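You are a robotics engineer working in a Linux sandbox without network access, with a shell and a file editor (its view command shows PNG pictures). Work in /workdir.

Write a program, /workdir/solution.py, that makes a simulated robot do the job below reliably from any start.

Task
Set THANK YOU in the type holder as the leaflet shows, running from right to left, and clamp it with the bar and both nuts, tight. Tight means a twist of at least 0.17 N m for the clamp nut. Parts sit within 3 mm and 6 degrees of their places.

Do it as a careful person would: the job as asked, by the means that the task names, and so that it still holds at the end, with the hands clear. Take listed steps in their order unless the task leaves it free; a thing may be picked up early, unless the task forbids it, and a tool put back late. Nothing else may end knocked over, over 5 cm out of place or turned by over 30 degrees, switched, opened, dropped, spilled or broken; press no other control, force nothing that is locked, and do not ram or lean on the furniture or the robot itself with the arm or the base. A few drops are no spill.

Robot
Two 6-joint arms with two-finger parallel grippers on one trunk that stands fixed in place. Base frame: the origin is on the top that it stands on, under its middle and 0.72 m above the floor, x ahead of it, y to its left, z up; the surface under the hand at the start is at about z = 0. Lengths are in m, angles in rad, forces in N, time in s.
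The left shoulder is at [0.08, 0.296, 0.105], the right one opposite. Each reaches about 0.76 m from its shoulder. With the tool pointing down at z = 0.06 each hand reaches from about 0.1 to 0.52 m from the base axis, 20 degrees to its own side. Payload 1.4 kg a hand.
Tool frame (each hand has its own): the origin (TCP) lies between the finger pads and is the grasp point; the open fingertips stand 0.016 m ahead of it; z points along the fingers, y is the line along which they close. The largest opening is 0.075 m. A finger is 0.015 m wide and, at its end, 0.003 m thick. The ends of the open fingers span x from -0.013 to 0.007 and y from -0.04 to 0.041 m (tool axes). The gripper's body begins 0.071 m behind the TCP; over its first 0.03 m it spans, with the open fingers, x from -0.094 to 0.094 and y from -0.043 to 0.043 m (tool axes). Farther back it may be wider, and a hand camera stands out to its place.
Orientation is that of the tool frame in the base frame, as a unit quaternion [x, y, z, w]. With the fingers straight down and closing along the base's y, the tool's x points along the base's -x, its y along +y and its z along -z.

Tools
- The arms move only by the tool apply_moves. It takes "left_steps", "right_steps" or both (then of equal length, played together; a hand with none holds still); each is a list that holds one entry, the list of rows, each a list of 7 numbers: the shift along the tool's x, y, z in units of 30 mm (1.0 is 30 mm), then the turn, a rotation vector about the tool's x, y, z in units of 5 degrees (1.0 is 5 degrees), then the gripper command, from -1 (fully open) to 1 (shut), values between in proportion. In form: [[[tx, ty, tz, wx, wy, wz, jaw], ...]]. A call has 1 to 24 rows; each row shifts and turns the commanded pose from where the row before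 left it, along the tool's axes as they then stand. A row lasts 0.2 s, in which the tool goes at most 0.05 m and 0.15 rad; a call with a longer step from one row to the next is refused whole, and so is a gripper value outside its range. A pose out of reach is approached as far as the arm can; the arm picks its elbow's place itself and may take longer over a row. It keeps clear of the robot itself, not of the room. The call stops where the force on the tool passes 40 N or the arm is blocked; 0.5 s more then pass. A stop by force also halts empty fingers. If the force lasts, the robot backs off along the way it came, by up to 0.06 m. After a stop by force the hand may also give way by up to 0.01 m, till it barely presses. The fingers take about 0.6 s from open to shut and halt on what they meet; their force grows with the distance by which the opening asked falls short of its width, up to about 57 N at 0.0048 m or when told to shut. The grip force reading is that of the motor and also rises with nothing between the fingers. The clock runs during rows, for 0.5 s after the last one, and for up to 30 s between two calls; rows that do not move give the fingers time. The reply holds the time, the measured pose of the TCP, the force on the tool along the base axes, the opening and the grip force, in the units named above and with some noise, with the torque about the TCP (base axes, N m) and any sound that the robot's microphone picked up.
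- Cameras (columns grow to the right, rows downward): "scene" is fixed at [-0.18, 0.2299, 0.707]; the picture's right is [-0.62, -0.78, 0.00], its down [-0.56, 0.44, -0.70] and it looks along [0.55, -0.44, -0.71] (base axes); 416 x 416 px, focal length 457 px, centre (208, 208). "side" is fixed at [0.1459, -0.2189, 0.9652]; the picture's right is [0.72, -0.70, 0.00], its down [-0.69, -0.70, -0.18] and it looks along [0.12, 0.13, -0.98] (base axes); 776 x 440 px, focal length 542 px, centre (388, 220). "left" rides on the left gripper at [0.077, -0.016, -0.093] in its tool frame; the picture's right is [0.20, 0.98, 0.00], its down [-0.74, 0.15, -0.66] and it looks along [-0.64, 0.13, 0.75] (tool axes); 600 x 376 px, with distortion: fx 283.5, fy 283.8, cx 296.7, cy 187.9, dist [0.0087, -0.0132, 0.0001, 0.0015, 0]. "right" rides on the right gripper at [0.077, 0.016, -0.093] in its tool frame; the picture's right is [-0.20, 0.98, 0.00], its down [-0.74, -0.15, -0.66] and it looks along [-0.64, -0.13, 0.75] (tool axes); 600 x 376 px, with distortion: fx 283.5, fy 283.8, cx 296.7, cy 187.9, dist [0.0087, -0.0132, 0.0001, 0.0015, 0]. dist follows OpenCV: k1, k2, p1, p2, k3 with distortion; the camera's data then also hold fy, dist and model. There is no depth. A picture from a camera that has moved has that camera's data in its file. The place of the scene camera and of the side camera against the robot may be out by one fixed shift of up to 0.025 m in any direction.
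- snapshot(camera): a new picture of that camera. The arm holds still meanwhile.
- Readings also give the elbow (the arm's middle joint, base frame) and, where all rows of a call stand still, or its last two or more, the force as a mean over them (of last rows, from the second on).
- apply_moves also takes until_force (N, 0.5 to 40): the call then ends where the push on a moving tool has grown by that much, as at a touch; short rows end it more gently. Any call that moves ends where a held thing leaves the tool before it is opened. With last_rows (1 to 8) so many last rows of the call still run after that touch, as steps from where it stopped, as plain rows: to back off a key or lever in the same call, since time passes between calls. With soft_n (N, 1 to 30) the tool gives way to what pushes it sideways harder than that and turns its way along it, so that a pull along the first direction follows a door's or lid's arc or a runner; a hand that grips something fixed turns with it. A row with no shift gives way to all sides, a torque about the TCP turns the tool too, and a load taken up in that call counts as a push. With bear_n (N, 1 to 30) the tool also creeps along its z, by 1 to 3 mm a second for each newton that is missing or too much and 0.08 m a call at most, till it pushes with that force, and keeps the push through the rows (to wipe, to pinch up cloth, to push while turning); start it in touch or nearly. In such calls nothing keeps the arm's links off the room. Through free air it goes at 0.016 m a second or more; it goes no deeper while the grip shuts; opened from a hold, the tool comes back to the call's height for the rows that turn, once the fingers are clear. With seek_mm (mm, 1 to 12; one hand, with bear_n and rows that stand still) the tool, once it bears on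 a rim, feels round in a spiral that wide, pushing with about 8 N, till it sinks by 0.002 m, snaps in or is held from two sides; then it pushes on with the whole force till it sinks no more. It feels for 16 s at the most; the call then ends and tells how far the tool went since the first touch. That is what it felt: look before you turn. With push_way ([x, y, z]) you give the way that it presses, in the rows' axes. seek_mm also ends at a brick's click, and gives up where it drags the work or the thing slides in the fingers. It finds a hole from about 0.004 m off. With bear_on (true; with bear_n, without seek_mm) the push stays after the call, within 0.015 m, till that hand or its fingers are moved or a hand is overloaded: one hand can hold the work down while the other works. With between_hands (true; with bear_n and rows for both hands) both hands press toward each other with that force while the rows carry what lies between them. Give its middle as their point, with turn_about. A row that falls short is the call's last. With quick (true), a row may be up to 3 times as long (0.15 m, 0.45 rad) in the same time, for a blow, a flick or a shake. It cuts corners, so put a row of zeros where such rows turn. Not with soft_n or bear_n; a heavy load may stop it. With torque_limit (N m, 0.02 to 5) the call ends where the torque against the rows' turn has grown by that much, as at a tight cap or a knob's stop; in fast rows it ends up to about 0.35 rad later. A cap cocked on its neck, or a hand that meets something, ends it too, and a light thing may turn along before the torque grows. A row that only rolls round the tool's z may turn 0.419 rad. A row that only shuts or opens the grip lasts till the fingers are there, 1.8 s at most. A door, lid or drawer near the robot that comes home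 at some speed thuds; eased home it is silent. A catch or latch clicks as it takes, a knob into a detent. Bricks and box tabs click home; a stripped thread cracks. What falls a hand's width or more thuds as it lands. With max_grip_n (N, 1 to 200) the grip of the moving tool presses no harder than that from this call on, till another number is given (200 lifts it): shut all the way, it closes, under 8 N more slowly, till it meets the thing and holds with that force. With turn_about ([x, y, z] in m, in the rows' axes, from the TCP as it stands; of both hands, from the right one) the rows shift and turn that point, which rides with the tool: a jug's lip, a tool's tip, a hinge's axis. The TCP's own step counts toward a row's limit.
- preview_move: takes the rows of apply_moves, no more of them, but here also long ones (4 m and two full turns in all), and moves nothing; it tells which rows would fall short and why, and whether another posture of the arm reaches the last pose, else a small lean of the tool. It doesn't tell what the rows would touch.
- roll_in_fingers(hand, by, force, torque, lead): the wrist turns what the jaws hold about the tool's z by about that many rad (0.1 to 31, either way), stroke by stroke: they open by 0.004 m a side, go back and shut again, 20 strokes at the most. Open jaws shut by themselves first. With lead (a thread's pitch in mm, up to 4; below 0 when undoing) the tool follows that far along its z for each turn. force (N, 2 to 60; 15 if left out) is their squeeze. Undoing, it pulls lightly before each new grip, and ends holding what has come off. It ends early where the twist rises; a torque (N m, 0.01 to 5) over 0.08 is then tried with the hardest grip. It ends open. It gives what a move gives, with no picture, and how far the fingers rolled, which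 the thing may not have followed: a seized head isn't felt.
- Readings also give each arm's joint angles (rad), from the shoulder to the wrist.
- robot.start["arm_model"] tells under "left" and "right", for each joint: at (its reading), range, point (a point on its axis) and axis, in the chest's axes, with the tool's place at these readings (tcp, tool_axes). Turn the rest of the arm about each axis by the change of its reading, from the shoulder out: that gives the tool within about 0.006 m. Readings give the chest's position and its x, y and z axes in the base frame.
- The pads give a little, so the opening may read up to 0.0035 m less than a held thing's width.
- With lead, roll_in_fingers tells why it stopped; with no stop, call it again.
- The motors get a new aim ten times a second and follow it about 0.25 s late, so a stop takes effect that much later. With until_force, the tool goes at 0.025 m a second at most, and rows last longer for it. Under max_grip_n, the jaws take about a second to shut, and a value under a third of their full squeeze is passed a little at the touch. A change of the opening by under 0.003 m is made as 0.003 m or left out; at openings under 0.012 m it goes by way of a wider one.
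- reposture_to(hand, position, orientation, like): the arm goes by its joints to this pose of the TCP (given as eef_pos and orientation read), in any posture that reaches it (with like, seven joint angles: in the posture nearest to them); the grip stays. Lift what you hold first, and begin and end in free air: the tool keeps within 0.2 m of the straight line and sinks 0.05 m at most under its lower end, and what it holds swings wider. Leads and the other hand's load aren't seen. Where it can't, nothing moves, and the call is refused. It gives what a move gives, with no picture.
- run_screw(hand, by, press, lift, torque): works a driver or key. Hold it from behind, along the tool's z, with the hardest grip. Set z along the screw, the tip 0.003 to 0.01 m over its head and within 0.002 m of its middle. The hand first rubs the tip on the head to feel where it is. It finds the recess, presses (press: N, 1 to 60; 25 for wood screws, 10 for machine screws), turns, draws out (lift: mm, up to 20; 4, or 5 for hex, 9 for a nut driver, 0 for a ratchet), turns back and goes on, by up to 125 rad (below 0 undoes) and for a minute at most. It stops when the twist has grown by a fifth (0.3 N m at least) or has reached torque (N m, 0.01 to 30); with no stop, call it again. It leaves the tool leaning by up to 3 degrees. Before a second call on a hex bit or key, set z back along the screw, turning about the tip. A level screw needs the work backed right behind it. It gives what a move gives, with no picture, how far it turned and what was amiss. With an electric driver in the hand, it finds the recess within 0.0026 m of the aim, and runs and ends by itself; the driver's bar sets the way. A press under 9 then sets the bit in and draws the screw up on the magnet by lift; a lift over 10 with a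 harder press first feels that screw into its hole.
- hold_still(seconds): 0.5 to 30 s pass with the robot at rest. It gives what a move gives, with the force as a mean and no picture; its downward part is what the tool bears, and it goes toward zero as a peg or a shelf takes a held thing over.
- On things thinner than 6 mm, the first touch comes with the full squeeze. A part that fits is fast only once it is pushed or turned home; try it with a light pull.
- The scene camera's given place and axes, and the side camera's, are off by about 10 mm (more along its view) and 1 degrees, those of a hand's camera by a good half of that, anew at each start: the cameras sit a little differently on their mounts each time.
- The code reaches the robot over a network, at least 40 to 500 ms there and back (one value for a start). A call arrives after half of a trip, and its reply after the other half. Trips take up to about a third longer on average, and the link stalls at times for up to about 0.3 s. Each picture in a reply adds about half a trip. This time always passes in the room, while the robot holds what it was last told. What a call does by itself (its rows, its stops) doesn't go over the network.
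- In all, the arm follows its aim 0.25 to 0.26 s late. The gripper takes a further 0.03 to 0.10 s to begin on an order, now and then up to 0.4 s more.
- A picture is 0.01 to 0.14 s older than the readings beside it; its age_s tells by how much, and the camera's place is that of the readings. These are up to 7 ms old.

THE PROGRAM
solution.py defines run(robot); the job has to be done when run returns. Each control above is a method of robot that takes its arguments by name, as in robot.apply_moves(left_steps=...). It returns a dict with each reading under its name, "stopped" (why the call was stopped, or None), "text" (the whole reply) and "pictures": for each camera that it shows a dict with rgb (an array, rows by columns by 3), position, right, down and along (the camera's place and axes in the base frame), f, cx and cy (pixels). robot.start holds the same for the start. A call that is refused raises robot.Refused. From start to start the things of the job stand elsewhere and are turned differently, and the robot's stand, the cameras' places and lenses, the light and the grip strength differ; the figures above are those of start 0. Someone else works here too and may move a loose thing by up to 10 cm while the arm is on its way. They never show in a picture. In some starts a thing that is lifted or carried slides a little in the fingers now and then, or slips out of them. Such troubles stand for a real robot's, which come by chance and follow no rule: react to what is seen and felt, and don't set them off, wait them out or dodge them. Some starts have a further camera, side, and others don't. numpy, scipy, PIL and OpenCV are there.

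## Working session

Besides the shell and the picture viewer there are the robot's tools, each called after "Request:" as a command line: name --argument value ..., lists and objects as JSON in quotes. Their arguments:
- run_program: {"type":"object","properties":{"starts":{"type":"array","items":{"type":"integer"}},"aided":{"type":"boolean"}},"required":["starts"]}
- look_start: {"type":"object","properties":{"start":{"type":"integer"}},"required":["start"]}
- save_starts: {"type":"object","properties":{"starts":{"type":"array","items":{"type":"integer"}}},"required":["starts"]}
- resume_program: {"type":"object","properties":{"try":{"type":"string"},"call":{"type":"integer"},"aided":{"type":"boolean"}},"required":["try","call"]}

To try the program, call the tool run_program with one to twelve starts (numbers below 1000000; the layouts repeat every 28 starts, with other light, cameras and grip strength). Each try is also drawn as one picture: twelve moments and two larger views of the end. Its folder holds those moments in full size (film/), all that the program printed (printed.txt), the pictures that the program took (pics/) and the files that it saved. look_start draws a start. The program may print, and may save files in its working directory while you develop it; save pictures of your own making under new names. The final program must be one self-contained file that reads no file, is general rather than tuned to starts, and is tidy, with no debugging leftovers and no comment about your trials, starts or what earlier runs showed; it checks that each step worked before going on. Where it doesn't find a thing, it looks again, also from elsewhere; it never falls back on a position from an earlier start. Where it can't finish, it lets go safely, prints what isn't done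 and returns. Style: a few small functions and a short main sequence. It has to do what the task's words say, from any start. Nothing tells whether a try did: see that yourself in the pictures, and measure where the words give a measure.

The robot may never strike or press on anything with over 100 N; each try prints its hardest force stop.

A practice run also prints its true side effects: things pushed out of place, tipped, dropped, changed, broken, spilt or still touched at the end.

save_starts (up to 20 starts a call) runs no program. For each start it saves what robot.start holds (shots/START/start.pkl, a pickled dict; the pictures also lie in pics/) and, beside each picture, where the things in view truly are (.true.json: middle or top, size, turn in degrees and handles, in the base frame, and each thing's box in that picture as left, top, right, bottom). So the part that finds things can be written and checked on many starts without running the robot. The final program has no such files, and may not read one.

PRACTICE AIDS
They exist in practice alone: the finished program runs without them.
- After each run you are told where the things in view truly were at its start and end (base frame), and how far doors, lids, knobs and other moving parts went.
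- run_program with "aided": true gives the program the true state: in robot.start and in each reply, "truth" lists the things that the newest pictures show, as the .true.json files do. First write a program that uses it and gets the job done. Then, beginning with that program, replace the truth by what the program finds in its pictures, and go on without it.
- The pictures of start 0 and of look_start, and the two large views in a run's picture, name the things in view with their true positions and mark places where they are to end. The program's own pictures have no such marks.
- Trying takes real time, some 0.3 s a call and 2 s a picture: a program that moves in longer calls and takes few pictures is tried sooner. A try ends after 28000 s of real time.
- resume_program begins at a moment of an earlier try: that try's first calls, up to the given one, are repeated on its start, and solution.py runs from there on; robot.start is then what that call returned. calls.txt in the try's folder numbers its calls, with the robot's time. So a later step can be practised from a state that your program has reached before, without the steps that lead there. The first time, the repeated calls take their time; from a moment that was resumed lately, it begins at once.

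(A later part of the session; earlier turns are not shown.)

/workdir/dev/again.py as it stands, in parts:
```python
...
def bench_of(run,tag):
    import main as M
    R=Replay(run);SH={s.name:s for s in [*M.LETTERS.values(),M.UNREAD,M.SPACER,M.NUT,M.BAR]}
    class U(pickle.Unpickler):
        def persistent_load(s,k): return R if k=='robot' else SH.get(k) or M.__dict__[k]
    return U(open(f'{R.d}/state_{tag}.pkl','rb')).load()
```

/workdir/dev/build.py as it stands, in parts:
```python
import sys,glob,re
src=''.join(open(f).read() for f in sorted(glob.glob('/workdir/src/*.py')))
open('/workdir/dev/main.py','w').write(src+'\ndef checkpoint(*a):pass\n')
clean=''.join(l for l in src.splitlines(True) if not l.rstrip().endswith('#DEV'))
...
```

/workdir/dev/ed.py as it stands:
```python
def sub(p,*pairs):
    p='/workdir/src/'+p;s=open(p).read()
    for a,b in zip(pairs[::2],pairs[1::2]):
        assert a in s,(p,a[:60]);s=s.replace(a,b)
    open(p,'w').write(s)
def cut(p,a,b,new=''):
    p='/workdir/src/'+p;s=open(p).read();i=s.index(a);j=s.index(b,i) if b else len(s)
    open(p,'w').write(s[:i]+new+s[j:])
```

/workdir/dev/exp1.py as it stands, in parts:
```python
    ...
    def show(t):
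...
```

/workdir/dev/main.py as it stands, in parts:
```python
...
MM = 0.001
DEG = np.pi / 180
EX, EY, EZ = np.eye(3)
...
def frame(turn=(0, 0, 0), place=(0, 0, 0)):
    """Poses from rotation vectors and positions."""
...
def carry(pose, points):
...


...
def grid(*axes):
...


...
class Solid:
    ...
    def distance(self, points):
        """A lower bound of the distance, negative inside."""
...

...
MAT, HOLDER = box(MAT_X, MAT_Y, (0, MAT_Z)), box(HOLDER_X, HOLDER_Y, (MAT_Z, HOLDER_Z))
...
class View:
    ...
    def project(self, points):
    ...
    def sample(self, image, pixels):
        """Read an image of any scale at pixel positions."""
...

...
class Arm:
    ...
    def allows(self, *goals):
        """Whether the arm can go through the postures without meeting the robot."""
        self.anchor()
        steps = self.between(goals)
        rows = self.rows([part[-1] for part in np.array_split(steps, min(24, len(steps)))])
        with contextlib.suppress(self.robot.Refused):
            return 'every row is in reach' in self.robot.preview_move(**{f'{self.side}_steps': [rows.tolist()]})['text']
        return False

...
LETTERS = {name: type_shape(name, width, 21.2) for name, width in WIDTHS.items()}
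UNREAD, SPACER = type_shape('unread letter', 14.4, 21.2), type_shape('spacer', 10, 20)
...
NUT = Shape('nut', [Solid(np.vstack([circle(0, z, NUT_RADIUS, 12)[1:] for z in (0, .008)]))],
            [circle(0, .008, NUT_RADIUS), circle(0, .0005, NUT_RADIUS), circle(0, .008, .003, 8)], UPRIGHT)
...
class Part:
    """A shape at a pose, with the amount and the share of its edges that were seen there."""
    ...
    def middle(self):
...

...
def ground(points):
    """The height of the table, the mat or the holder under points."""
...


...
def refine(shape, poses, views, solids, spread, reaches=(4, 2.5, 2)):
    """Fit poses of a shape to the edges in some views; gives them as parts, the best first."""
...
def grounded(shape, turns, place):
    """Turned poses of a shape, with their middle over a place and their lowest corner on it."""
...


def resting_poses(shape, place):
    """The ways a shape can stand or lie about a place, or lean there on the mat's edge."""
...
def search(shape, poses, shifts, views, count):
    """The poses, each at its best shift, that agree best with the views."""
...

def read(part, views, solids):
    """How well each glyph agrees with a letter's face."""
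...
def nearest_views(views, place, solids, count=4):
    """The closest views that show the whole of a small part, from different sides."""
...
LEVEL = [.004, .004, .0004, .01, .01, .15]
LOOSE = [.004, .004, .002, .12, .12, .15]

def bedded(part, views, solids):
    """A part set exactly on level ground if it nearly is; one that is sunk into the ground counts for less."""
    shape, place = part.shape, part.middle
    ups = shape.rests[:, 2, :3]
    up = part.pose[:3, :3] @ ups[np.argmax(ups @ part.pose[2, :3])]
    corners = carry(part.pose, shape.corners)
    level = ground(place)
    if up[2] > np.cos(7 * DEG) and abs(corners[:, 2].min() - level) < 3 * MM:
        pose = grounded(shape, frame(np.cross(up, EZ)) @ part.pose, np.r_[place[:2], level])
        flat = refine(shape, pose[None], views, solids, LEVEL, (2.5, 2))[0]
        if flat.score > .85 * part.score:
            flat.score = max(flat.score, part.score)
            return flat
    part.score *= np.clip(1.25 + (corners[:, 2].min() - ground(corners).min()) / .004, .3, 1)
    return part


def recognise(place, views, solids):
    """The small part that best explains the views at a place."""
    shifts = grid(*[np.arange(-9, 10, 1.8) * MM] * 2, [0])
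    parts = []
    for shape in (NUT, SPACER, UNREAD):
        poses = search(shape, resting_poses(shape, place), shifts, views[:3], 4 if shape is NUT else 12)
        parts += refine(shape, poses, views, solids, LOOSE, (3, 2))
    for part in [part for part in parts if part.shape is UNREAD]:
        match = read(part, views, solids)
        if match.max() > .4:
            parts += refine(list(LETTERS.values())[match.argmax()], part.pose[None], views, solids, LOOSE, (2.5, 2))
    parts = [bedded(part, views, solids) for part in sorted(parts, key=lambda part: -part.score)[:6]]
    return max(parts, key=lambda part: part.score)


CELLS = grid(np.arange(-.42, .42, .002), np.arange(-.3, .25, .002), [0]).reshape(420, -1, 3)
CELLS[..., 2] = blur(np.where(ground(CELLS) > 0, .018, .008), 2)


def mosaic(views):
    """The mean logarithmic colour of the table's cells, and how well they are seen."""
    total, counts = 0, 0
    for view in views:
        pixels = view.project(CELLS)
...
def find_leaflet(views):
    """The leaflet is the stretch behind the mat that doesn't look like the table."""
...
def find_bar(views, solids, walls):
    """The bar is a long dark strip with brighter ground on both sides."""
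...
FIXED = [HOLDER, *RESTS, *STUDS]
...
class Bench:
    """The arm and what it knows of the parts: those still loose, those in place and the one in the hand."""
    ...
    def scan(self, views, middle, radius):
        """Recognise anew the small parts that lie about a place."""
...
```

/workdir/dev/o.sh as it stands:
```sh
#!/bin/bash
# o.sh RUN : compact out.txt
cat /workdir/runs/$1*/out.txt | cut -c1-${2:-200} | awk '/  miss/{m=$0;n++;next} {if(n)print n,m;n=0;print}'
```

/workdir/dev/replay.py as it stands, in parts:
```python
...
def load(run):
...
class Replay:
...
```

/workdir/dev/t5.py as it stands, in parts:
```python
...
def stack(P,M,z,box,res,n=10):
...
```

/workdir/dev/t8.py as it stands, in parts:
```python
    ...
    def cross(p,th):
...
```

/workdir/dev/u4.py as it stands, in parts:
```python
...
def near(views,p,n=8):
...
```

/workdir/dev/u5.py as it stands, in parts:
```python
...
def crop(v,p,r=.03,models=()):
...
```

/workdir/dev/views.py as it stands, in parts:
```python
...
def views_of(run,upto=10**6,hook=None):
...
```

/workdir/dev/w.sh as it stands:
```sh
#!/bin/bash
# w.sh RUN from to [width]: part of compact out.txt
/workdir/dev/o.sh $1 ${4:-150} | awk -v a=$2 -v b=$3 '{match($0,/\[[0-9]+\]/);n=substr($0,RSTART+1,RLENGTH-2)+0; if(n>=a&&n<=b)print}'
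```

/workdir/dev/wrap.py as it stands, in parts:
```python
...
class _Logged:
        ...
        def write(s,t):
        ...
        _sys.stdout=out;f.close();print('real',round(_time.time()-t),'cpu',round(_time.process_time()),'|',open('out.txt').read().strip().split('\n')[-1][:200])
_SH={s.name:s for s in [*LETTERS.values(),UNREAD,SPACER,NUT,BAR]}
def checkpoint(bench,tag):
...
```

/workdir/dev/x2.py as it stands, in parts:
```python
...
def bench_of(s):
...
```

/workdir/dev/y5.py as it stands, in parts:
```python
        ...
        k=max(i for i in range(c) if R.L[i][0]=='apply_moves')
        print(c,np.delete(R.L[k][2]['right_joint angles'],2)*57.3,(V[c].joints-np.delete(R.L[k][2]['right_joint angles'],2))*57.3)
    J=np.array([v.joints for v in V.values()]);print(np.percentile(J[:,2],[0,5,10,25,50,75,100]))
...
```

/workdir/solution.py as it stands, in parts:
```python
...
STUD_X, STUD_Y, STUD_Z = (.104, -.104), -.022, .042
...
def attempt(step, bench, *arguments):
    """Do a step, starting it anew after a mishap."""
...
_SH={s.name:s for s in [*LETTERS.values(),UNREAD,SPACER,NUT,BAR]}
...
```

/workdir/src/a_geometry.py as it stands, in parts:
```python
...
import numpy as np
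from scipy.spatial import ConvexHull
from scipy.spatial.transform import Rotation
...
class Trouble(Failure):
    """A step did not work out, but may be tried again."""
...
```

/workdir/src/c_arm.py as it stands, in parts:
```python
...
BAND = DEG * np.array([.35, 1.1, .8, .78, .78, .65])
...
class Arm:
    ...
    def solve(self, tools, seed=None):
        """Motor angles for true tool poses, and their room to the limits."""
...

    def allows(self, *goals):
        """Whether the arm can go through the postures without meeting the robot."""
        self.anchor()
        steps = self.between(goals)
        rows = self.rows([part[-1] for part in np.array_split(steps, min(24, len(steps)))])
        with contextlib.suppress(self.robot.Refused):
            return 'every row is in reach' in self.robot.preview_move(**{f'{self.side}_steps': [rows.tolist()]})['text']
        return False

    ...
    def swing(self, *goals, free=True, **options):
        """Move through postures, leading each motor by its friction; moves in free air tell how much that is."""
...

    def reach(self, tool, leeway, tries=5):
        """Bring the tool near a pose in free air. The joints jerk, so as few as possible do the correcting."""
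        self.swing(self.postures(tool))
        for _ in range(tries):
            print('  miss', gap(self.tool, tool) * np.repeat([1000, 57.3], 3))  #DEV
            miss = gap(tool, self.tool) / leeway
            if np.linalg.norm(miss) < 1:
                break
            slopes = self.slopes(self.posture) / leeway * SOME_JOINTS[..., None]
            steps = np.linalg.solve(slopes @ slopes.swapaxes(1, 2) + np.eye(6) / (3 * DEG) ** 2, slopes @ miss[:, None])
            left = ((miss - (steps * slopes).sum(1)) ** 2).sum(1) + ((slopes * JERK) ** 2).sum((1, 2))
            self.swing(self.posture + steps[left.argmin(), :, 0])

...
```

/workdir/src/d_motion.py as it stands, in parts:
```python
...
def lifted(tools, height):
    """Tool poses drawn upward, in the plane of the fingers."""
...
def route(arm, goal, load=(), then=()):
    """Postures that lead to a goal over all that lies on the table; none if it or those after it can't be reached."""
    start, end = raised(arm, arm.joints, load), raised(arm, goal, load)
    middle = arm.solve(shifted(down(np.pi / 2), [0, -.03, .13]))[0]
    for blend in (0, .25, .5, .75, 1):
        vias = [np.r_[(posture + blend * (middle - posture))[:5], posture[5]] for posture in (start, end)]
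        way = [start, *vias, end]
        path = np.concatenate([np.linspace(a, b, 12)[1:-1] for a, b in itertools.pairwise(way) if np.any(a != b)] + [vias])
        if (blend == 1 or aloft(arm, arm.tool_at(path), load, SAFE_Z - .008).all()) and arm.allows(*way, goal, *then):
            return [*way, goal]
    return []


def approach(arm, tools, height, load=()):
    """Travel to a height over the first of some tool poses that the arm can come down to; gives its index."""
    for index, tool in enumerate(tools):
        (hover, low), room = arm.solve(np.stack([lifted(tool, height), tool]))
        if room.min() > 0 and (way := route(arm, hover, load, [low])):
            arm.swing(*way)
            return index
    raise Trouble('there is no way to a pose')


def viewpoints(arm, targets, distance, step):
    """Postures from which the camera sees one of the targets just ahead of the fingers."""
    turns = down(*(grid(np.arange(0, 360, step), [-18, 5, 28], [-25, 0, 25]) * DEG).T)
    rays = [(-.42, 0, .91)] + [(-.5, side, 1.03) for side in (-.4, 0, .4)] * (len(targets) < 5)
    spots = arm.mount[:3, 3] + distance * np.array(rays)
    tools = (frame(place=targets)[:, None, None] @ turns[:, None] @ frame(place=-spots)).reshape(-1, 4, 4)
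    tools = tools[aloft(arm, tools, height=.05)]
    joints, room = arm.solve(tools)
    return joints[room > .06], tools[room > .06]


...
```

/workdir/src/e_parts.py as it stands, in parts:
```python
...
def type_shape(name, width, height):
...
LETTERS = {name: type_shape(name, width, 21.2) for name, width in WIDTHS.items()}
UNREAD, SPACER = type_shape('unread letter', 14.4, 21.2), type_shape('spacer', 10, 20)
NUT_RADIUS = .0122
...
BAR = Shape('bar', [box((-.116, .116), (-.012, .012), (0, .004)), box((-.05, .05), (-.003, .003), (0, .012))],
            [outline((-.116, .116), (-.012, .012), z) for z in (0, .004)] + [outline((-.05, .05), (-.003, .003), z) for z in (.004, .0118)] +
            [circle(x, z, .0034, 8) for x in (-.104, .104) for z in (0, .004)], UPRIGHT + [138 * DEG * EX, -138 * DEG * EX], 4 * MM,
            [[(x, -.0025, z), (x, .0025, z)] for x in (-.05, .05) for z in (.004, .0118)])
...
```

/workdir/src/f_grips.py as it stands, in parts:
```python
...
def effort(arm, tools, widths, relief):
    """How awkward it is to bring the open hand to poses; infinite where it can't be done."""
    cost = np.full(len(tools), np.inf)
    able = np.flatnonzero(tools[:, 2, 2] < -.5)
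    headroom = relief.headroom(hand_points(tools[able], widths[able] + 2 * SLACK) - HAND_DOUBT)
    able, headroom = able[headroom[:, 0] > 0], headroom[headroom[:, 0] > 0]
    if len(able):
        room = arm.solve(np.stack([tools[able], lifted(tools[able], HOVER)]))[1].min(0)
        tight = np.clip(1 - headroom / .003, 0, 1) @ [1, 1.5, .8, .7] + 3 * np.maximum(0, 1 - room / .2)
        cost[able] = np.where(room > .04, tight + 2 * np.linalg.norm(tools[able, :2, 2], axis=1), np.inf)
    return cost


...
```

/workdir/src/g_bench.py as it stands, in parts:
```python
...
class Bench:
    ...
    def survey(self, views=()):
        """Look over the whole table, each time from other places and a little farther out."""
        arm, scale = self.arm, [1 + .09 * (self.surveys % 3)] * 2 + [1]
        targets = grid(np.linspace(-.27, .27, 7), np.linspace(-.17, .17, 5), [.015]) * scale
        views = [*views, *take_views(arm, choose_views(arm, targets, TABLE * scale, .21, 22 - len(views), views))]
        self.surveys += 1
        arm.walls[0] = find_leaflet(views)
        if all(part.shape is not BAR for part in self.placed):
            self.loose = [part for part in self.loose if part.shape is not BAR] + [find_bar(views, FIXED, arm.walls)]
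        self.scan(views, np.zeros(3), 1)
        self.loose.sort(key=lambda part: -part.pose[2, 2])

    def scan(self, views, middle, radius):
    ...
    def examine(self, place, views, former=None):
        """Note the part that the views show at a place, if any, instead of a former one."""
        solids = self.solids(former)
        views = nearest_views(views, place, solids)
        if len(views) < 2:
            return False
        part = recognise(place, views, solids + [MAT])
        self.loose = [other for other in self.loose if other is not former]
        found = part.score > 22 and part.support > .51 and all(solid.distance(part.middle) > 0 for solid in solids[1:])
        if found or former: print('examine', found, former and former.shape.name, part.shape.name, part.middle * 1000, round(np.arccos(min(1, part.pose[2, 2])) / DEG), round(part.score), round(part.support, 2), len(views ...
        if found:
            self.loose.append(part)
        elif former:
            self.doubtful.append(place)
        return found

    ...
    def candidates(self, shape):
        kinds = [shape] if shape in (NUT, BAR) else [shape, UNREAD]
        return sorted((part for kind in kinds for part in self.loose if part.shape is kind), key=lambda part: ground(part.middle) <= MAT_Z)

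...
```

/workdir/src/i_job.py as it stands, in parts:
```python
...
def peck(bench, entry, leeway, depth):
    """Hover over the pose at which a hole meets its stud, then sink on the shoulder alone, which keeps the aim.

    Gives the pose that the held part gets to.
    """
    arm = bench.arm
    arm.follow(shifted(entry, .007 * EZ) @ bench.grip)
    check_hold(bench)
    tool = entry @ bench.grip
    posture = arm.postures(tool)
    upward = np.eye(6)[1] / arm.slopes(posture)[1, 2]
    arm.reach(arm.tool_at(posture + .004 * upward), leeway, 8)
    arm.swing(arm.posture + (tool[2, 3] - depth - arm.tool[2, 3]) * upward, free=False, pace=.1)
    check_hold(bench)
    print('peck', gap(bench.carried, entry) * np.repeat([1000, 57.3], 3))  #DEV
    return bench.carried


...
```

```bash
cd /workdir/dev; python3 - <<'E'
from ed import *
cut('e_parts.py','def bedded(','CELLS = grid','''def bedded(part, views, solids):
    """A part set exactly on level ground if it nearly is; one that is sunk into the ground or floats counts for less."""
    shape, place = part.shape, part.middle
    ups = shape.rests[:, 2, :3]
    up = part.pose[:3, :3] @ ups[np.argmax(ups @ part.pose[2, :3])]
    corners = carry(part.pose, shape.corners)
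    level = ground(place)
    if up[2] > np.cos(7 * DEG) and abs(corners[:, 2].min() - level) < 3 * MM:
        pose = grounded(shape, frame(np.cross(up, EZ)) @ part.pose, np.r_[place[:2], level])
        flat = refine(shape, pose[None], views, solids, LEVEL, (2.5, 2))[0]
        if flat.score > .85 * part.score:
            flat.score = max(flat.score, part.score)
            return flat
    sunk, afloat = ground(corners).min() - corners[:, 2].min(), (corners[:, 2] - ground(corners)).min()
    part.score *= np.clip(1.25 - sunk / .004, .3, 1) * np.clip(1.25 - afloat / .006, .6, 1)
    return part


def colour_fits(part, views):
    """Letters are of brass; the other parts are grey."""
    points = part.middle + grid(*[[-.003, 0, .003]] * 3)
    _, green, blue = np.log(np.vstack([view.sample(view.rgb, view.project(points)) for view in views]) + 8.).T
    return (np.median(green - blue) > .22) != (part.shape in (NUT, SPACER))


def recognise(place, views, solids):
    """The small part that best explains the views at a place."""
    shifts = grid(*[np.arange(-9, 10, 1.8) * MM] * 2, [0])
    parts = []
    for shape in (NUT, SPACER, UNREAD):
        poses = search(shape, resting_poses(shape, place), shifts, views[:3], 4 if shape is NUT else 12)
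        parts += [part for part in refine(shape, poses, views, solids, LOOSE, (3, 2)) if colour_fits(part, views)]
    for part in [part for part in parts if part.shape is UNREAD]:
        match = read(part, views, solids)
        if match.max() > .4:
            parts += refine(list(LETTERS.values())[match.argmax()], part.pose[None], views, solids, LOOSE, (2.5, 2))
    parts = [bedded(part, views, solids) for part in sorted(parts, key=lambda part: -part.score)[:6]]
    return max(parts, key=lambda part: part.score, default=Part(UNREAD, frame(place=place)))


''')
E
python3 build.py none
cat > y11.py <<'E'
"""re-run every survey of a run offline with the current main, from scratch"""
from views import *
from main import *
import time
for run in sys.argv[1:]:
    arm,V=views_of(run);txt=open(arm.robot.d+'/out.txt').read()
    calls=sorted({int(c) for c in re.findall(r'^\[(\d+)\]',txt,re.M)})
    cps=[(int(t),int(c)) for t,c in re.findall(r'CHECKPOINT (\d+) call (\d+)',txt)]
    for e in map(int,re.findall(r'^\[(\d+)\] bars',txt,re.M)):
        s=max([0]+[c for c in calls if 20<c<e]);views=[v for k,v in V.items() if s<k<=e]
        b=Bench(arm);tags=[t for t,c in cps if c<=s]
        if tags:b.placed=bench_of(run,tags[-1]).placed
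        t=time.time();near=[]
        rec=M.recognise
        def spy(*a):
            p=rec(*a)
            if p.score>8 and not(p.score>22 and p.support>.51):near.append(p)
            return p
        M.recognise=spy
        with contextlib.redirect_stdout(io.StringIO()):
            arm.walls[0]=find_leaflet(views);b.loose=[find_bar(views,FIXED,arm.walls)];b.scan(views,np.zeros(3),1)
        M.recognise=rec
        f=lambda L:' '.join(f'{p.shape.name[:3]}({p.middle[0]*1000:.0f},{p.middle[1]*1000:.0f}'+(f',T{np.degrees(np.arccos(p.pose[2,2])):.0f}' if p.pose[2,2]<.995 else '')+f'){p.score:.0f}/{p.support*100:.0f}' for p in sorted(L,key=lambda p:p.shape.name))
        print(run[-2:],e,len(b.loose)+len(b.placed),f([p for p in b.loose if p.score<70 or p.pose[2,2]<.995]),'NEAR',f(near),round(time.time()-t),flush=True)
E
(OMP_NUM_THREADS=1 timeout 570 python3 y11.py 032_start61 032_start64 > ../tmp/o1 2>&1 &) ; OMP_NUM_THREADS=1 timeout 570 python3 y11.py 032_start54 032_start48; sleep 5; cat ../tmp/o1
```

```text
1752 lines
54 65 14 T(281,-8,T32)93/68 bar(16,177,T29)540/77 NEAR nut(8,171,T17)9/59 spa(121,172,T102)17/56 spa(68,166,T110)11/41 unr(177,-23,T114)15/48 50
54 769 14 bar(16,177,T28)434/70 NEAR spa(30,38,T27)23/51 42
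54 1046 14 bar(16,177,T28)409/73 nut(-160,130)58/87 NEAR spa(-187,243)25/46 spa(-87,-307,T172)9/47 36
54 1125 14 bar(16,177,T28)421/74 NEAR spa(-188,246,T174)17/43 34
54 1215 16 bar(16,177,T28)447/72 nut(-160,130)56/86 spa(-186,247,T114)25/56 spa(-98,-42,T131)28/72 NEAR  32
54 1304 14 bar(16,177,T28)417/74 nut(117,116)55/70 spa(230,152)40/74 NEAR spa(-187,242,T114)23/45 spa(-87,-307,T173)9/48 spa(146,166,T174)10/41 36
54 1384 14 bar(16,177,T27)427/74 NEAR spa(-188,246,T172)17/45 35
48 65 14 bar(29,165,T20)343/64 nut(154,142)57/74 spa(-220,78)47/54 spa(-151,-90,T26)87/73 NEAR nut(-70,190,T38)17/48 spa(4,178,T116)13/48 spa(-33,182,T49)20/51 41
61 65 13 bar(13,136,T23)371/70 nut(-164,186)61/67 nut(143,166)61/80 spa(242,22)60/65 spa(-132,-144)56/58 spa(-295,200)37/56 NEAR spa(-52,111,T90)9/52 unr(283,60,T85)22/57 47
61 186 14 U(-149,87)51/62 bar(13,136,T23)160/53 nut(-164,185)69/71 nut(143,164)29/60 spa(-132,-145)47/55 spa(-295,200)39/52 unr(283,60,T85)33/61 NEAR spa(-47,98,T174)9/44 45
61 255 14 bar(13,137,T23)349/67 nut(-164,186)50/69 spa(-133,-144)61/59 spa(-295,200)41/67 spa(111,177,T91)22/66 unr(283,60,T85)34/64 NEAR  45
61 323 13 Y(195,-51)49/60 bar(13,136,T23)372/65 spa(-132,-144)60/56 spa(-295,200)55/59 NEAR unr(283,59,T91)17/45 47
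61 392 13 A(161,-60)66/59 K(-220,18)46/65 bar(13,136,T22)254/58 nut(-164,186)58/71 nut(143,166)65/76 spa(-132,-144)58/58 unr(283,60,T85)23/65 NEAR spa(-295,200)24/45 spa(111,177,T90)14/79 spa(-8,36,T39)9/43 48
61 461 13 bar(13,136,T23)361/68 nut(-164,186)38/68 nut(143,166)68/73 spa(-132,-144)60/58 spa(-295,200)44/69 unr(283,60,T85)27/60 NEAR spa(111,177,T90)18/56 spa(-41,114,T86)12/58 42
64 65 14 bar(9,171,T17)357/67 NEAR nut(-28,180,T45)18/53 spa(112,154,T100)9/43 spa(20,174,T129)12/47 spa(-39,38,T27)9/41 spa(-11,38,T27)13/43 46
```

```bash
cd /workdir/dev; cat > y12.py <<'E'
from views import *
from main import *
arm,V=views_of('032_start61',120);p=np.array([.283,.060,.007]);ims=[]
for cs in ((113,116,119),[v.call for v in nearest_views([v for k,v in V.items() if k<=65],p,FIXED)]):
    vs=[V[c] for c in cs];part=recognise(p,vs,FIXED+[MAT]);print(part.shape.name,part.pose,part.score,part.support)
    for sh in (LETTERS['T'],UNREAD,LETTERS['O']):
        up=part.pose[:3,0]*np.sign(part.pose[2,0])
        pose = grounded(sh, frame(np.cross(up, EZ)) @ part.pose, np.r_[part.middle[:2], 0])
        flat = refine(sh, pose[None], vs, FIXED+[MAT], LEVEL, (2.5, 2))[0];print(sh.name,flat.score,flat.support,flat.middle*1000)
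    ims+=[crop(M,v,p,.025,[part]) for v in vs]
show(ims,4)
E
OMP_NUM_THREADS=1 timeout 500 python3 y12.py
```

```text
unread letter [[ 0.09 -0.02  1.    0.27]
 [-0.06  1.    0.03  0.06]
 [-0.99 -0.06  0.09  0.01]
 [ 0.    0.    0.    1.  ]] 32.90442142312071 0.647537980686634
T 48.01002497248155 0.5841270397300741 [282.9   60.03   6.45]
unread letter 42.32098410674008 0.5945855726433696 [282.54  60.01   6.35]
O 32.51942698743144 0.5003030543184269 [282.83  60.02   6.35]
unread letter [[ 0.09 -0.06  0.99  0.27]
 [ 0.02  1.    0.06  0.06]
 [-1.    0.01  0.09  0.  ]
 [ 0.    0.    0.    1.  ]] 22.156916519094914 0.5731684714273906
T 36.343107121311505 0.5425441682993241 [282.93  60.01   6.13]
unread letter 29.66710595633485 0.5177000563894518 [282.67  59.99   6.07]
O 11.38926630922258 0.4042686989181399 [282.5   59.82   6.56]
```

View /workdir/tmp/a.png

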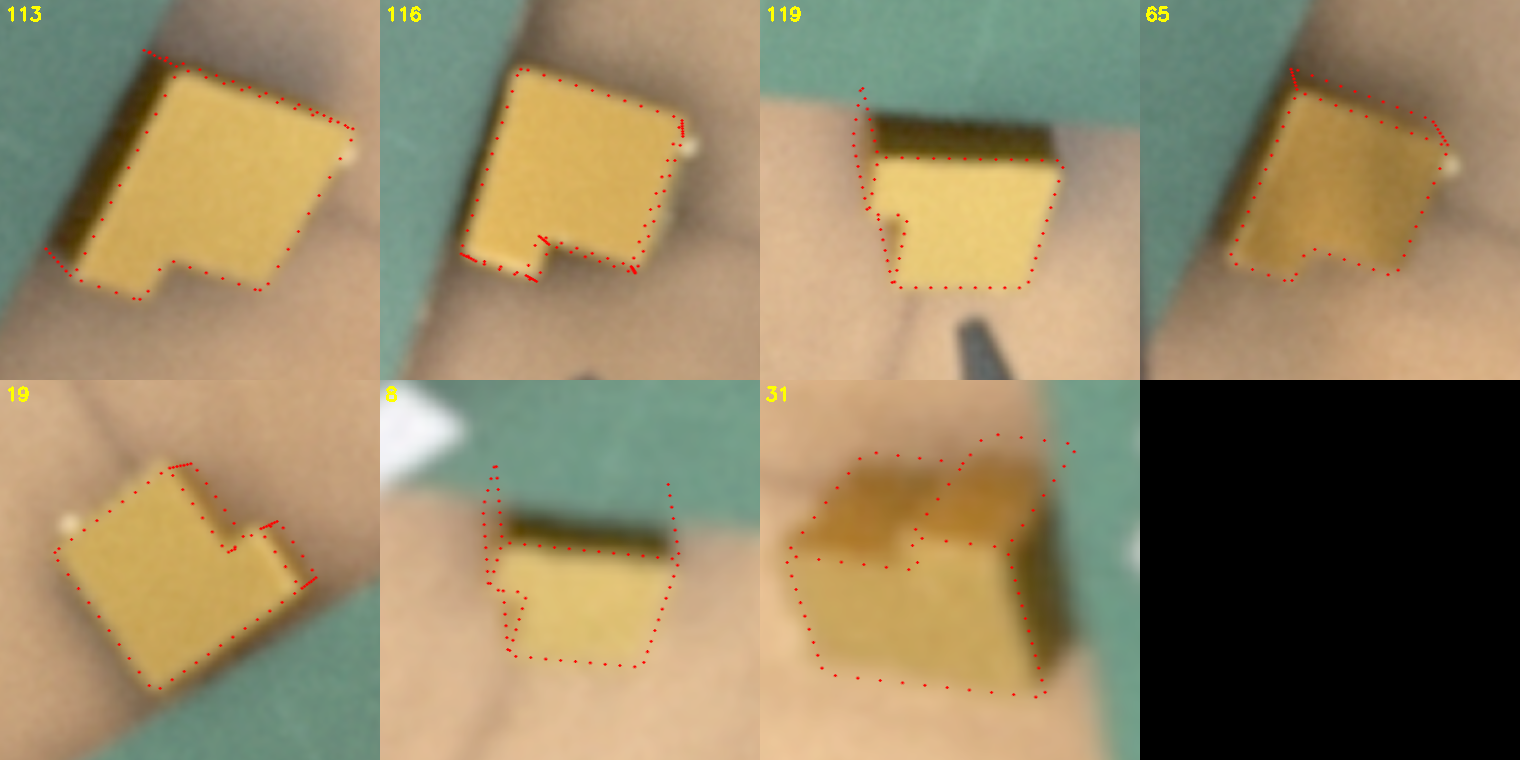

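```bash
cd /workdir/dev; python3 - <<'E'
from ed import *
sub('e_parts.py',"UNREAD, SPACER = type_shape('unread letter', 14.4, 21.2), type_shape('spacer', 10, 20)",
"UNREAD = [type_shape('unread letter', width, 21.2) for width in (14.4, 13.2, 15.8)]\nSPACER = type_shape('spacer', 10, 20)",
"for shape in (NUT, SPACER, UNREAD):","for shape in (NUT, SPACER, UNREAD[0]):",
'''    for part in [part for part in parts if part.shape is UNREAD]:
        match = read(part, views, solids)
        if match.max() > .4:
            parts += refine(list(LETTERS.values())[match.argmax()], part.pose[None], views, solids, LOOSE, (2.5, 2))
''','''    for rank, part in enumerate([part for part in parts if part.shape in UNREAD]):
        match = read(part, views, solids)
        for shape in [list(LETTERS.values())[match.argmax()]] if match.max() > .4 else UNREAD[1:] * (rank < 3):
            parts += refine(shape, part.pose[None], views, solids, LOOSE, (2.5, 2))
''',
"np.cos(7 * DEG) and abs(corners[:, 2].min() - level) < 3 * MM","np.cos(11 * DEG) and abs(corners[:, 2].min() - level) < 4.5 * MM",
'''    sunk, afloat = ground(corners).min() - corners[:, 2].min(), (corners[:, 2] - ground(corners)).min()
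    part.score *= np.clip(1.25 - sunk / .004, .3, 1) * np.clip(1.25 - afloat / .006, .6, 1)
''','''    core = place + .8 * (corners - place)
    sunk, afloat = (ground(core) - core[:, 2]).max(), (corners[:, 2] - ground(corners)).min()
    part.score *= np.clip(1 - sunk / .004, .3, 1) * np.clip(1.25 - afloat / .006, .6, 1)
''')
sub('g_bench.py',"        self.loose.sort(key=lambda part: -part.pose[2, 2])\n","        self.loose.sort(key=lambda part: -part.score)\n",
"solid.distance(part.middle) > 0 for","solid.distance(part.middle) > 2.5 * MM for",
"        kinds = [shape] if shape in (NUT, BAR) else [shape, UNREAD]\n",
"        kinds = [shape] + sorted(UNREAD * (shape.name in LETTERS), key=lambda kind: abs(kind.width - shape.width))\n")
for f in ('wrap.py','again.py'):
    s=open(f).read()
    s=s.replace("[*LETTERS.values(),UNREAD,SPACER","[*LETTERS.values(),UNREAD[0],SPACER").replace("M.UNREAD,M.SPACER","M.UNREAD[0],M.SPACER");open(f,'w').write(s)
E
python3 build.py none
(OMP_NUM_THREADS=1 timeout 570 python3 y11.py 032_start61 032_start58 > ../tmp/o1 2>&1 &) ; ./w.sh 032_start64 76 135; python3 - <<E
from replay import *
d,L=load('032_start64')
for n in range(112,125):
    name,kw,r=L[n];print(n,name,{k:r[k] for k in r if k in('right_eef_pos','right_gripper_width','right_ft_force','stopped','time_s') or 'sound' in k})
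E
OMP_NUM_THREADS=1 python3 pic.py 032_start64 zoom 88 101 113 124 128 131 2>&1 | tail -1
```

```text
1754 lines
[79] sight spacer [-0.05 -0.21 -0.06  0.44 -0.15  0.23] 29 0.72 0.61
1 [80]   miss [ 1.17  1.05 -0.27  0.17 -0.29  0.32]
[81] sight spacer [ 0.08 -0.16 -0.08  0.43 -0.21 -0.12] 30 0.73 0.56
1 [82]   miss [ 0.82  0.22 -0.13  0.15  0.02  0.01]
[86] hold spacer [-0.01 -1.21 -0.01  0.36 -0.81  0.27] 20 20 0.73 0.0169
[89] hold spacer [-1.14 -0.26  2.79  0.68  4.67  0.16] 12 17 0.68 0.0169
3 [92]   miss [-0.43  0.15  0.07 -0.21  0.05  0.35]
[93] hold spacer [-0.12  0.21  0.09 -0.13 -0.03  0.36] 18 20 0.7 0.0169
[94]  step (-6, 3, -4.5, 14) [-0.17  1.77  2.08  0.12 -0.03  0.13] [0.5 0.9 3. ]
[95]  step (-6, -2, -6, 14) [ 0.61  2.81  2.73  0.5  -0.24  0.23] [5.2 4.2 0.8]
[96]  step (-6, -1.5, -6) [ 0.75  2.29  2.92  0.79 -0.25 -0.04] [-5.1 -4.9 -1.7]
[97]  step (-6, -0.5, -8.5) [ 0.8   1.56  5.43  0.85 -0.26 -0.03] [ 0.6 -0.4  5.4]
[97] RETRY
[98]  step (-6, 0, 8) [-0.39 -0.14 -2.11 -0.48  0.37 -0.17] [-6.3 -5.  -3.1]
[99] hold spacer [-0.   -0.01  0.05  0.05  0.05  0.12] 25 25 0.82 0.0169
3 [102]   miss [-0.28 -0.19 -0.35 -0.4   0.08 -0.02]
[103] hold spacer [-0.1  -0.08  0.09  0.15 -0.11  0.03] 18 19 0.69 0.0169
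[104]  step (-6, 3, -4.5, 14) [ 0.73  0.74  0.48 -0.03  0.13 -0.09] [0.1 0.8 3.8]
[105]  step (-6, -2, -6, 14) [ 0.95  3.07  1.23  0.4  -0.14 -0.11] [5.  4.  0.7]
[106]  step (-6, -1.5, -6) [ 1.01  3.68  2.92  1.08 -0.45  0.18] [-5.3 -4.1 -1.8]
[107]  step (-6, -0.5, -8.5) [ 0.86  2.63  5.39  1.09 -0.4   0.06] [-1.3 -1.6  4.6]
[107] RETRY
[108]  step (-6, 0, 8) [-0.28 -0.99 -2.92 -0.72  0.23 -0.15] [-4.8 -3.9 -2.8]
[109] hold spacer [ 0.1   0.18 -0.03 -0.22  0.26  0.15] 24 24 0.8 0.0169
4 [113]   miss [-0.04  0.66 -0.51  0.17  0.26 -0.39]
[114] hold spacer [-0.09 -0.26  0.11  0.29 -0.05 -0.16] 14 16 0.62 0.0169
[115]  step (-6, 3, -4.5, 14) [-0.1   0.68  1.02  0.19  0.05 -0.05] [0.7 0.7 3.2]
[116]  step (-6, -2, -6, 14) [ 1.48  2.78  1.23  0.77 -0.29  0.04] [5.2 4.6 2.2]
[117]  step (-6, -1.5, -6) [ 1.47  0.85  1.59  0.54 -0.27 -0.14] [-6.  -5.1 -2.2]
[118]  step (-6, -0.5, -8.5) [ 1.45  0.71  1.57  0.44 -0.14 -0.43] [ 0.2 -1.   3.3]
[119]  step (3, 0, -8) [-4.05  0.45  1.18  0.33  0.96  0.12] [-8.2 -1.7 -2.4]
[120]  step (0, 0, -9.5) [-2.03  0.18 -0.37  0.44  0.61 -0.29] [1.4 0.6 2.9]
[124] sight spacer [-10.    -0.64  -0.02   0.17  -0.06   4.9 ] 2 0.38 0.62
[124] seat_type: the spacer is not where it was
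[134] examine True spacer spacer [64.64 -2.4  24.75] 91 23 0.76 3
[134] plan spacer 0 inf inf tool z [ 1.   -0.    0.01] [-4.4  2.5 26.8]
[134] seat_type: there is no way to grip the spacer
112 apply_moves {'stopped': None, 'time_s': 242.8, 'right_eef_pos': [0.3562, -0.1612, 0.0637], 'right_ft_force': [5.2, 3.4, 0.9], 'right_gripper_width': 0.0169}
113 apply_moves {'stopped': None, 'time_s': 244.7, 'right_eef_pos': [0.3563, -0.1601, 0.0641], 'right_ft_force': [3.8, 3.0, 0.5], 'right_gripper_width': 0.0169}
114 snapshot {'stopped': None}
115 apply_moves {'stopped': None, 'time_s': 247.6, 'right_eef_pos': [0.3575, -0.1615, 0.058], 'right_ft_force': [0.7, 0.7, 3.2], 'right_gripper_width': 0.0169}
116 apply_moves {'stopped': None, 'time_s': 249.6, 'right_eef_pos': [0.3572, -0.1646, 0.058], 'right_ft_force': [5.2, 4.6, 2.2], 'right_gripper_width': 0.0169}
117 apply_moves {'stopped': None, 'time_s': 252.7, 'right_eef_pos': [0.3602, -0.1593, 0.056], 'right_ft_force': [-6.0, -5.1, -2.2], 'right_gripper_width': 0.0169}
118 apply_moves {'stopped': None, 'time_s': 254.7, 'right_eef_pos': [0.3607, -0.1581, 0.0528], 'right_ft_force': [0.2, -1.0, 3.3], 'right_gripper_width': 0.0169}
119 apply_moves {'stopped': None, 'time_s': 256.6, 'right_eef_pos': [0.3631, -0.1622, 0.0533], 'right_ft_force': [-8.2, -1.7, -2.4], 'right_gripper_width': 0.0169}
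120 apply_moves {'stopped': None, 'time_s': 258.5, 'right_eef_pos': [0.3625, -0.1602, 0.0499], 'right_ft_force': [1.4, 0.6, 2.9], 'right_gripper_width': 0.0169}
121 apply_moves {'stopped': None, 'time_s': 260.2, 'right_eef_pos': [0.3632, -0.1618, 0.05], 'right_ft_force': [-1.0, -1.9, 1.5], 'right_gripper_width': 0.0248}
122 reposture_to {'stopped': None, 'time_s': 261.3, 'right_eef_pos': [0.3631, -0.1619, 0.0502], 'right_ft_force': [0.0, -1.0, 0.3], 'right_gripper_width': 0.0248}
123 apply_moves {'stopped': None, 'time_s': 263.6, 'right_eef_pos': [0.3629, -0.1624, 0.0765], 'right_ft_force': [0.8, 0.1, -3.8], 'right_gripper_width': 0.0248}
124 snapshot {'stopped': None}
KeyError: 'right'
```

```bash
cd /workdir/dev; cat > y13.py <<'E'
from views import *
arm,V=views_of('032_start64',135)
ims=[crop(M,V[c],M.carry(V[c].tool,[[0,0,.02]])[0],.025) for c in (86,89,93,114)]+[crop(M,v,np.array([.062,-.002,.028]),.028) for c,v in V.items() if c>=124]
show(ims,4)
E
OMP_NUM_THREADS=1 python3 y13.py
```

```text
(no output)
```

View /workdir/tmp/a.png

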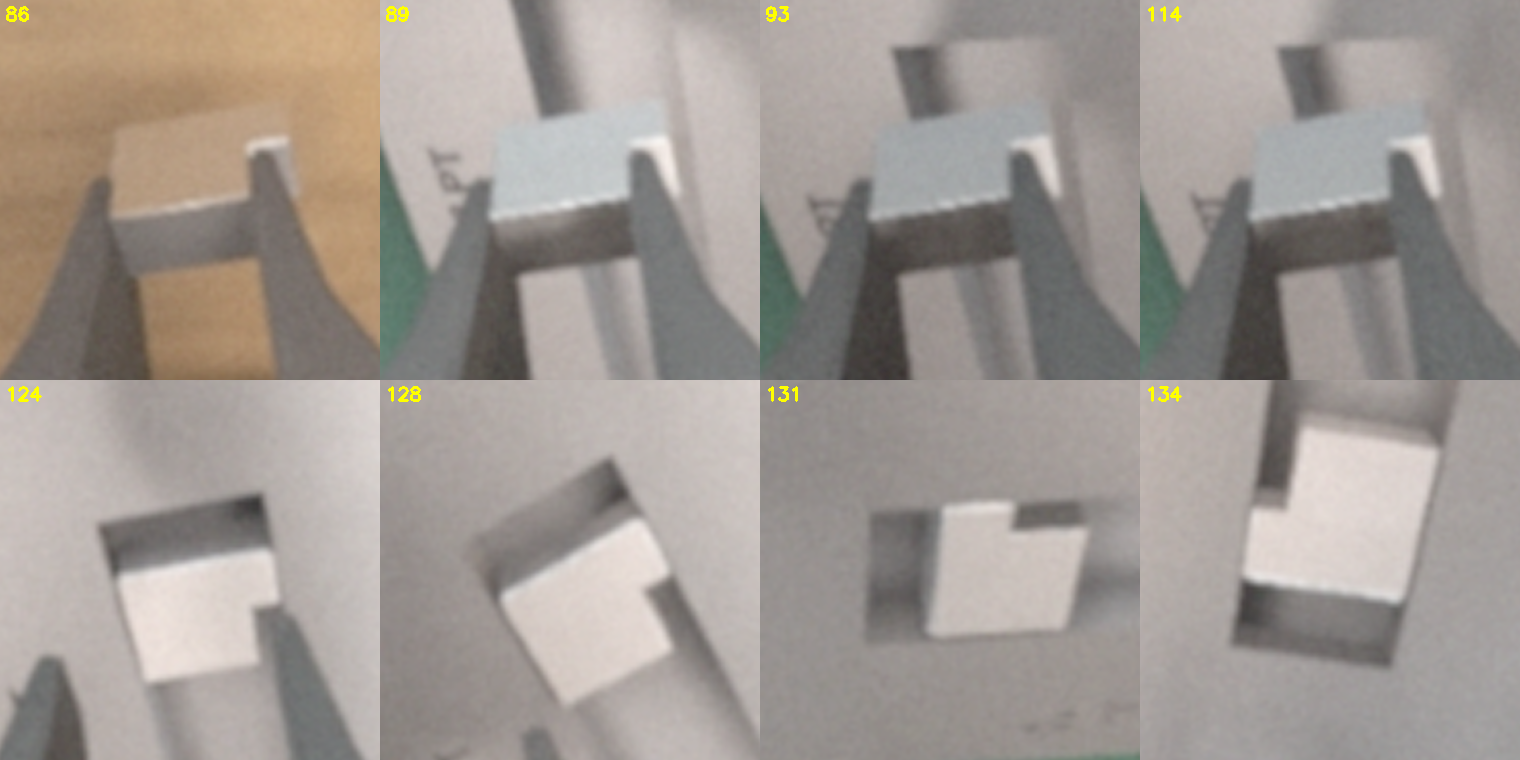

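```bash
cd /workdir/dev; sleep 120; cat ../tmp/o1; cat > y14.py <<'E'
"""dump (call, shape, prior grip, mount, width) of every check_hold of a run, replaying its own program"""
from again import *
for run in sys.argv[1:]:
    R=Replay(run);M=types.ModuleType('sol');sys.modules['sol']=M
    exec(compile(open(R.d+'/solution.py').read(),'solution.py','exec'),M.__dict__);cv2.setNumThreads(1)
    out=[];ch=M.check_hold;M.checkpoint=lambda *a:None
    def spy(b):
        out.append((R.n+1,b.held.shape.name,b.grip,b.arm.mount,b.arm.width,sys._getframe(1).f_code.co_name));ch(b)
    M.check_hold=spy
    class U(pickle.Unpickler):
        def persistent_load(s,k): return R if k=='robot' else M._SH.get(k) or M.__dict__[k]
    steps=[(M.seat_type,i) for i in range(11)]+[(M.lay_bar,),(M.put_nut,M.STUD_X[0]),(M.put_nut,M.STUD_X[1])]
    for t,c in re.findall(r'CHECKPOINT (\d+) call (\d+)',open(R.d+'/out.txt').read()):
        R.n=int(c);b=U(open(f'{R.d}/state_{t}.pkl','rb')).load();s=steps[int(t)]
        if '61' in run and t!='0':break
        with contextlib.suppress(End,M.Failure),contextlib.redirect_stdout(io.StringIO()):M.attempt(s[0],b,*s[1:])
    pickle.dump(out,open(f'/workdir/tmp/hold_{run}.pkl','wb'));print(run,len(out),flush=True)
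E
export OMP_NUM_THREADS=1; nohup python3 y14.py 032_start{64,34,48,58} > ../tmp/o2 2>&1 &
cd /workdir/dev; OMP_NUM_THREADS=1 nohup python3 y14.py 032_start{61,47,54} > ../tmp/o3 2>&1 &
```

```text
61 65 14 bar(13,136,T23)371/70 nut(-164,186)61/67 nut(143,166)61/80 spa(242,22)60/65 spa(-132,-144)56/58 spa(-295,200)37/56 unr(283,60,T90)41/56 NEAR spa(-52,111,T90)9/52 48
61 186 14 U(-149,87)51/62 bar(13,136,T23)160/53 nut(-164,185)69/71 nut(143,164)29/60 spa(-132,-145)47/55 spa(-295,200)39/52 unr(283,60,T89)63/61 NEAR spa(-47,98,T174)9/44 45
61 255 13 bar(13,137,T23)349/67 nut(-164,186)50/69 spa(-133,-144)61/59 spa(-295,200)41/67 unr(283,60,T85)55/68 NEAR spa(111,176,T94)14/62 spa(-40,104,T175)8/53 42
```

```bash
cd /workdir/dev; ./w.sh 032_start47 656 690 170; python3 - <<E
from replay import *
d,L=load('032_start47')
for n in list(range(665,673))+[434,435]:
    name,kw,r=L[n];print(n,name,len(kw.get('right_steps',[[]])[0]),r['text'][:300] if name=='preview_move' else {k:r[k] for k in r if k in('right_eef_pos','stopped','right_joint angles') or 'reach' in k})
import collections,re
C=collections.Counter()
for run in glob.glob('/workdir/runs/03[12]*'):
    for name,kw,r in load(run)[1]:
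        if name=='preview_move': C[re.sub(r'[-\d.]+','#',r if isinstance(r,str) else r['text'])[:330]]+=1
for k,v in C.most_common(8):print(v,k)
E
```

```text
[656] sight U [-0.26  0.29 -0.12 -0.01 -0.12  1.22] 37 0.73 0.72
[656] CHECKPOINT 10 call 656 t 1131.3
[666] examine True spacer spacer [-161.34 -160.16   10.26] 0 72 0.68 3
[666] plan spacer 0 3.380274386407801 2.204703881822855 tool z [-0.58  0.1  -0.81] [-11.45   2.5   27.71]
[670] sight spacer [ 0.41 -0.36 -0.04 -0.2   0.09 -1.18] 27 0.88 0.8
[671] seat_type: right hand out of reach, approached as far as the arm can
[682] examine True spacer spacer [-161.23 -160.28   10.34] 0 86 0.8 3
[682] plan spacer 0 3.3779628994628874 2.2023923948779416 tool z [-0.58  0.12 -0.81] [-11.45   2.5   27.71]
[686] sight spacer [ 0.35 -0.11 -0.05 -0.16  0.02  0.12] 22 0.9 0.82
[687] seat_type: right hand out of reach, approached as far as the arm can
665 apply_moves 19 {'stopped': None, 'right_eef_pos': [0.0763, -0.1071, 0.0803], 'right_joint angles': [1.782, -0.33, 0.0, 2.292, 1.18, 1.646, -1.609]}
666 snapshot 0 {'stopped': None}
667 preview_move 24 every row is in reach
668 apply_moves 24 {'stopped': None, 'right_eef_pos': [0.2906, -0.1407, 0.1307], 'right_joint angles': [0.625, 0.227, 0.0, 1.557, 1.389, 1.566, -0.143]}
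669 apply_moves 23 {'stopped': None, 'right_eef_pos': [0.0894, -0.1225, 0.0532], 'right_joint angles': [0.571, -0.422, 0.0, 2.69, 0.962, 0.942, 1.529]}
670 snapshot 0 {'stopped': None}
671 apply_moves 5 {'stopped': None, 'right_eef_pos': [0.0894, -0.1246, 0.044], 'right_joint angles': [0.559, -0.408, 0.0, 2.723, 0.92, 0.942, 1.532], 'right hand out of reach, approached as far as the arm can': "row 2 (row 2: the arm would meet the robot's body; short by 0.005 m and 0.017 rad)"}
672 reposture_to 0 {'stopped': None, 'right_eef_pos': [0.0899, -0.124, 0.0438], 'right_joint angles': [0.559, -0.408, 0.0, 2.723, 0.915, 0.942, 1.532]}
434 snapshot 0 {'stopped': None}
435 apply_moves 5 {'stopped': None, 'right_eef_pos': [0.0885, -0.1192, 0.053], 'right_joint angles': [0.599, -0.45, 0.0, 2.698, 0.942, 0.944, 1.583], 'right hand out of reach, approached as far as the arm can': "row 2 (row 2: the arm would meet the robot's body; short by 0.015 m and 0.017 rad)"}
2133 every row is in reach
28 right hand would fall short: row # (row #: the arm would meet the robot's body; short by # m and # rad; no clear posture reaches the last pose from here; it does with the tool turned by [#, #, #] rad about the base axes)
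5 right hand would fall short: row #, #, #, #, #, #, #, #, # (row #: the arm would meet the robot's body; short by # m and # rad; another posture of the arm reaches the last pose)
5 right hand would fall short: row #, # (row #: the arm would meet the other arm; short by # m and # rad; no clear posture reaches the last pose from here; it does with the tool turned by [#, #, #] rad about the base axes)
4 right hand would fall short: row #, #, #, #, #, #, #, # (row #: the arm would meet the robot's body; short by # m and # rad; another posture of the arm reaches the last pose)
3 right hand would fall short: row #, #, #, #, # (row #: the arm would meet the robot's body; short by # m and # rad; another posture of the arm reaches the last pose)
2 right hand would fall short: row #, #, #, #, #, # (row #: the arm would meet the robot's body; short by # m and # rad; another posture of the arm reaches the last pose)
2 right hand would fall short: row #, #, #, # (row #: the arm would meet the robot's body; short by # m and # rad; another posture of the arm reaches the last pose)
```

```bash
cd /workdir/dev; python3 - <<'E'
from ed import *
sub('c_arm.py','''    def allows(self, *goals):
        """Whether the arm can go through the postures without meeting the robot."""''','''    def allows(self, goals, then=()):
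        """Whether the arm can go through the postures, and then to some near ones, without meeting the robot."""''',
"np.array_split(steps, min(24, len(steps)))])","np.array_split(steps, min(24 - len(then), len(steps)))] + list(then))",
"def reach(self, tool, leeway, tries=5):","def reach(self, tool, leeway, patience=3):",
"        for _ in range(tries):\n            print('  miss'","        for tries in range(patience + 8):\n            print('  miss'",
"if np.linalg.norm(miss) < 1:","if np.linalg.norm(miss) < 1 + .3 * max(0, tries - patience):")
sub('d_motion.py',"arm.allows(*way, goal, *then)","arm.allows([*way, goal], then)")
cut('d_motion.py','def approach(','def viewpoints','''def approach(arm, tools, height, load=()):
    """Travel to a height over the first of some tool poses that the arm can come down to; gives its index."""
    for margin, (index, tool) in itertools.product((1.4, .5), enumerate(tools)):
        (hover, low), room = arm.solve(np.stack([lifted(tool, height), tool]))
        about = low + margin * BAND * np.sign(low - hover) * hadamard(8)[:, 1:7]
        if room.min() > 0 and (way := route(arm, hover, load, about)):
            arm.swing(*way)
            return index
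    raise Trouble('there is no way to a pose')


''')
sub('a_geometry.py',"from scipy.spatial import C","from scipy.linalg import hadamard\nfrom scipy.spatial import C")
sub('f_grips.py','''        cost[able] = np.where(room > .04, tight + 2 * np.linalg.norm(tools[able, :2, 2], axis=1), np.inf)
''','''        lean = np.linalg.norm(tools[able, :2, 2], axis=1)
        cost[able] = np.where(room > .04, tight + 1.5 * lean + 5 * lean ** 3, np.inf)
''')
sub('i_job.py',"leeway, 8)","leeway, 6)")
E
sleep 420; cat ../tmp/o1 ../tmp/o2 ../tmp/o3
```

```text
61 65 14 bar(13,136,T23)371/70 nut(-164,186)61/67 nut(143,166)61/80 spa(242,22)60/65 spa(-132,-144)56/58 spa(-295,200)37/56 unr(283,60,T90)41/56 NEAR spa(-52,111,T90)9/52 48
61 186 14 U(-149,87)51/62 bar(13,136,T23)160/53 nut(-164,185)69/71 nut(143,164)29/60 spa(-132,-145)47/55 spa(-295,200)39/52 unr(283,60,T89)63/61 NEAR spa(-47,98,T174)9/44 45
61 255 13 bar(13,137,T23)349/67 nut(-164,186)50/69 spa(-133,-144)61/59 spa(-295,200)41/67 unr(283,60,T85)55/68 NEAR spa(111,176,T94)14/62 spa(-40,104,T175)8/53 42
61 323 14 Y(195,-51)49/60 bar(13,136,T23)372/65 spa(-132,-144)60/56 spa(-295,200)55/59 unr(283,60,T90)44/61 NEAR  72
61 392 13 A(161,-60)66/59 K(-220,18)46/65 bar(13,136,T22)254/58 nut(-164,186)58/71 nut(143,166)65/76 spa(-132,-144)58/58 unr(283,60,T85)44/67 NEAR spa(-295,200)24/45 82
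61 461 13 bar(13,136,T23)361/68 nut(-164,186)38/68 nut(143,166)68/73 spa(-132,-144)60/58 spa(-295,200)44/69 unr(283,60,T85)44/61 NEAR spa(111,177,T90)18/56 spa(-41,114,T86)12/58 unr(280,68,T176)13/45 67
58 67 14 nut(-150,137)35/75 spa(282,99,T86)75/78 spa(-155,-175)57/78 unr(294,-37,T90)83/74 NEAR spa(127,227,T116)17/50 73
032_start64 7
032_start34 48
032_start48 54
032_start61 3
032_start47 48
```

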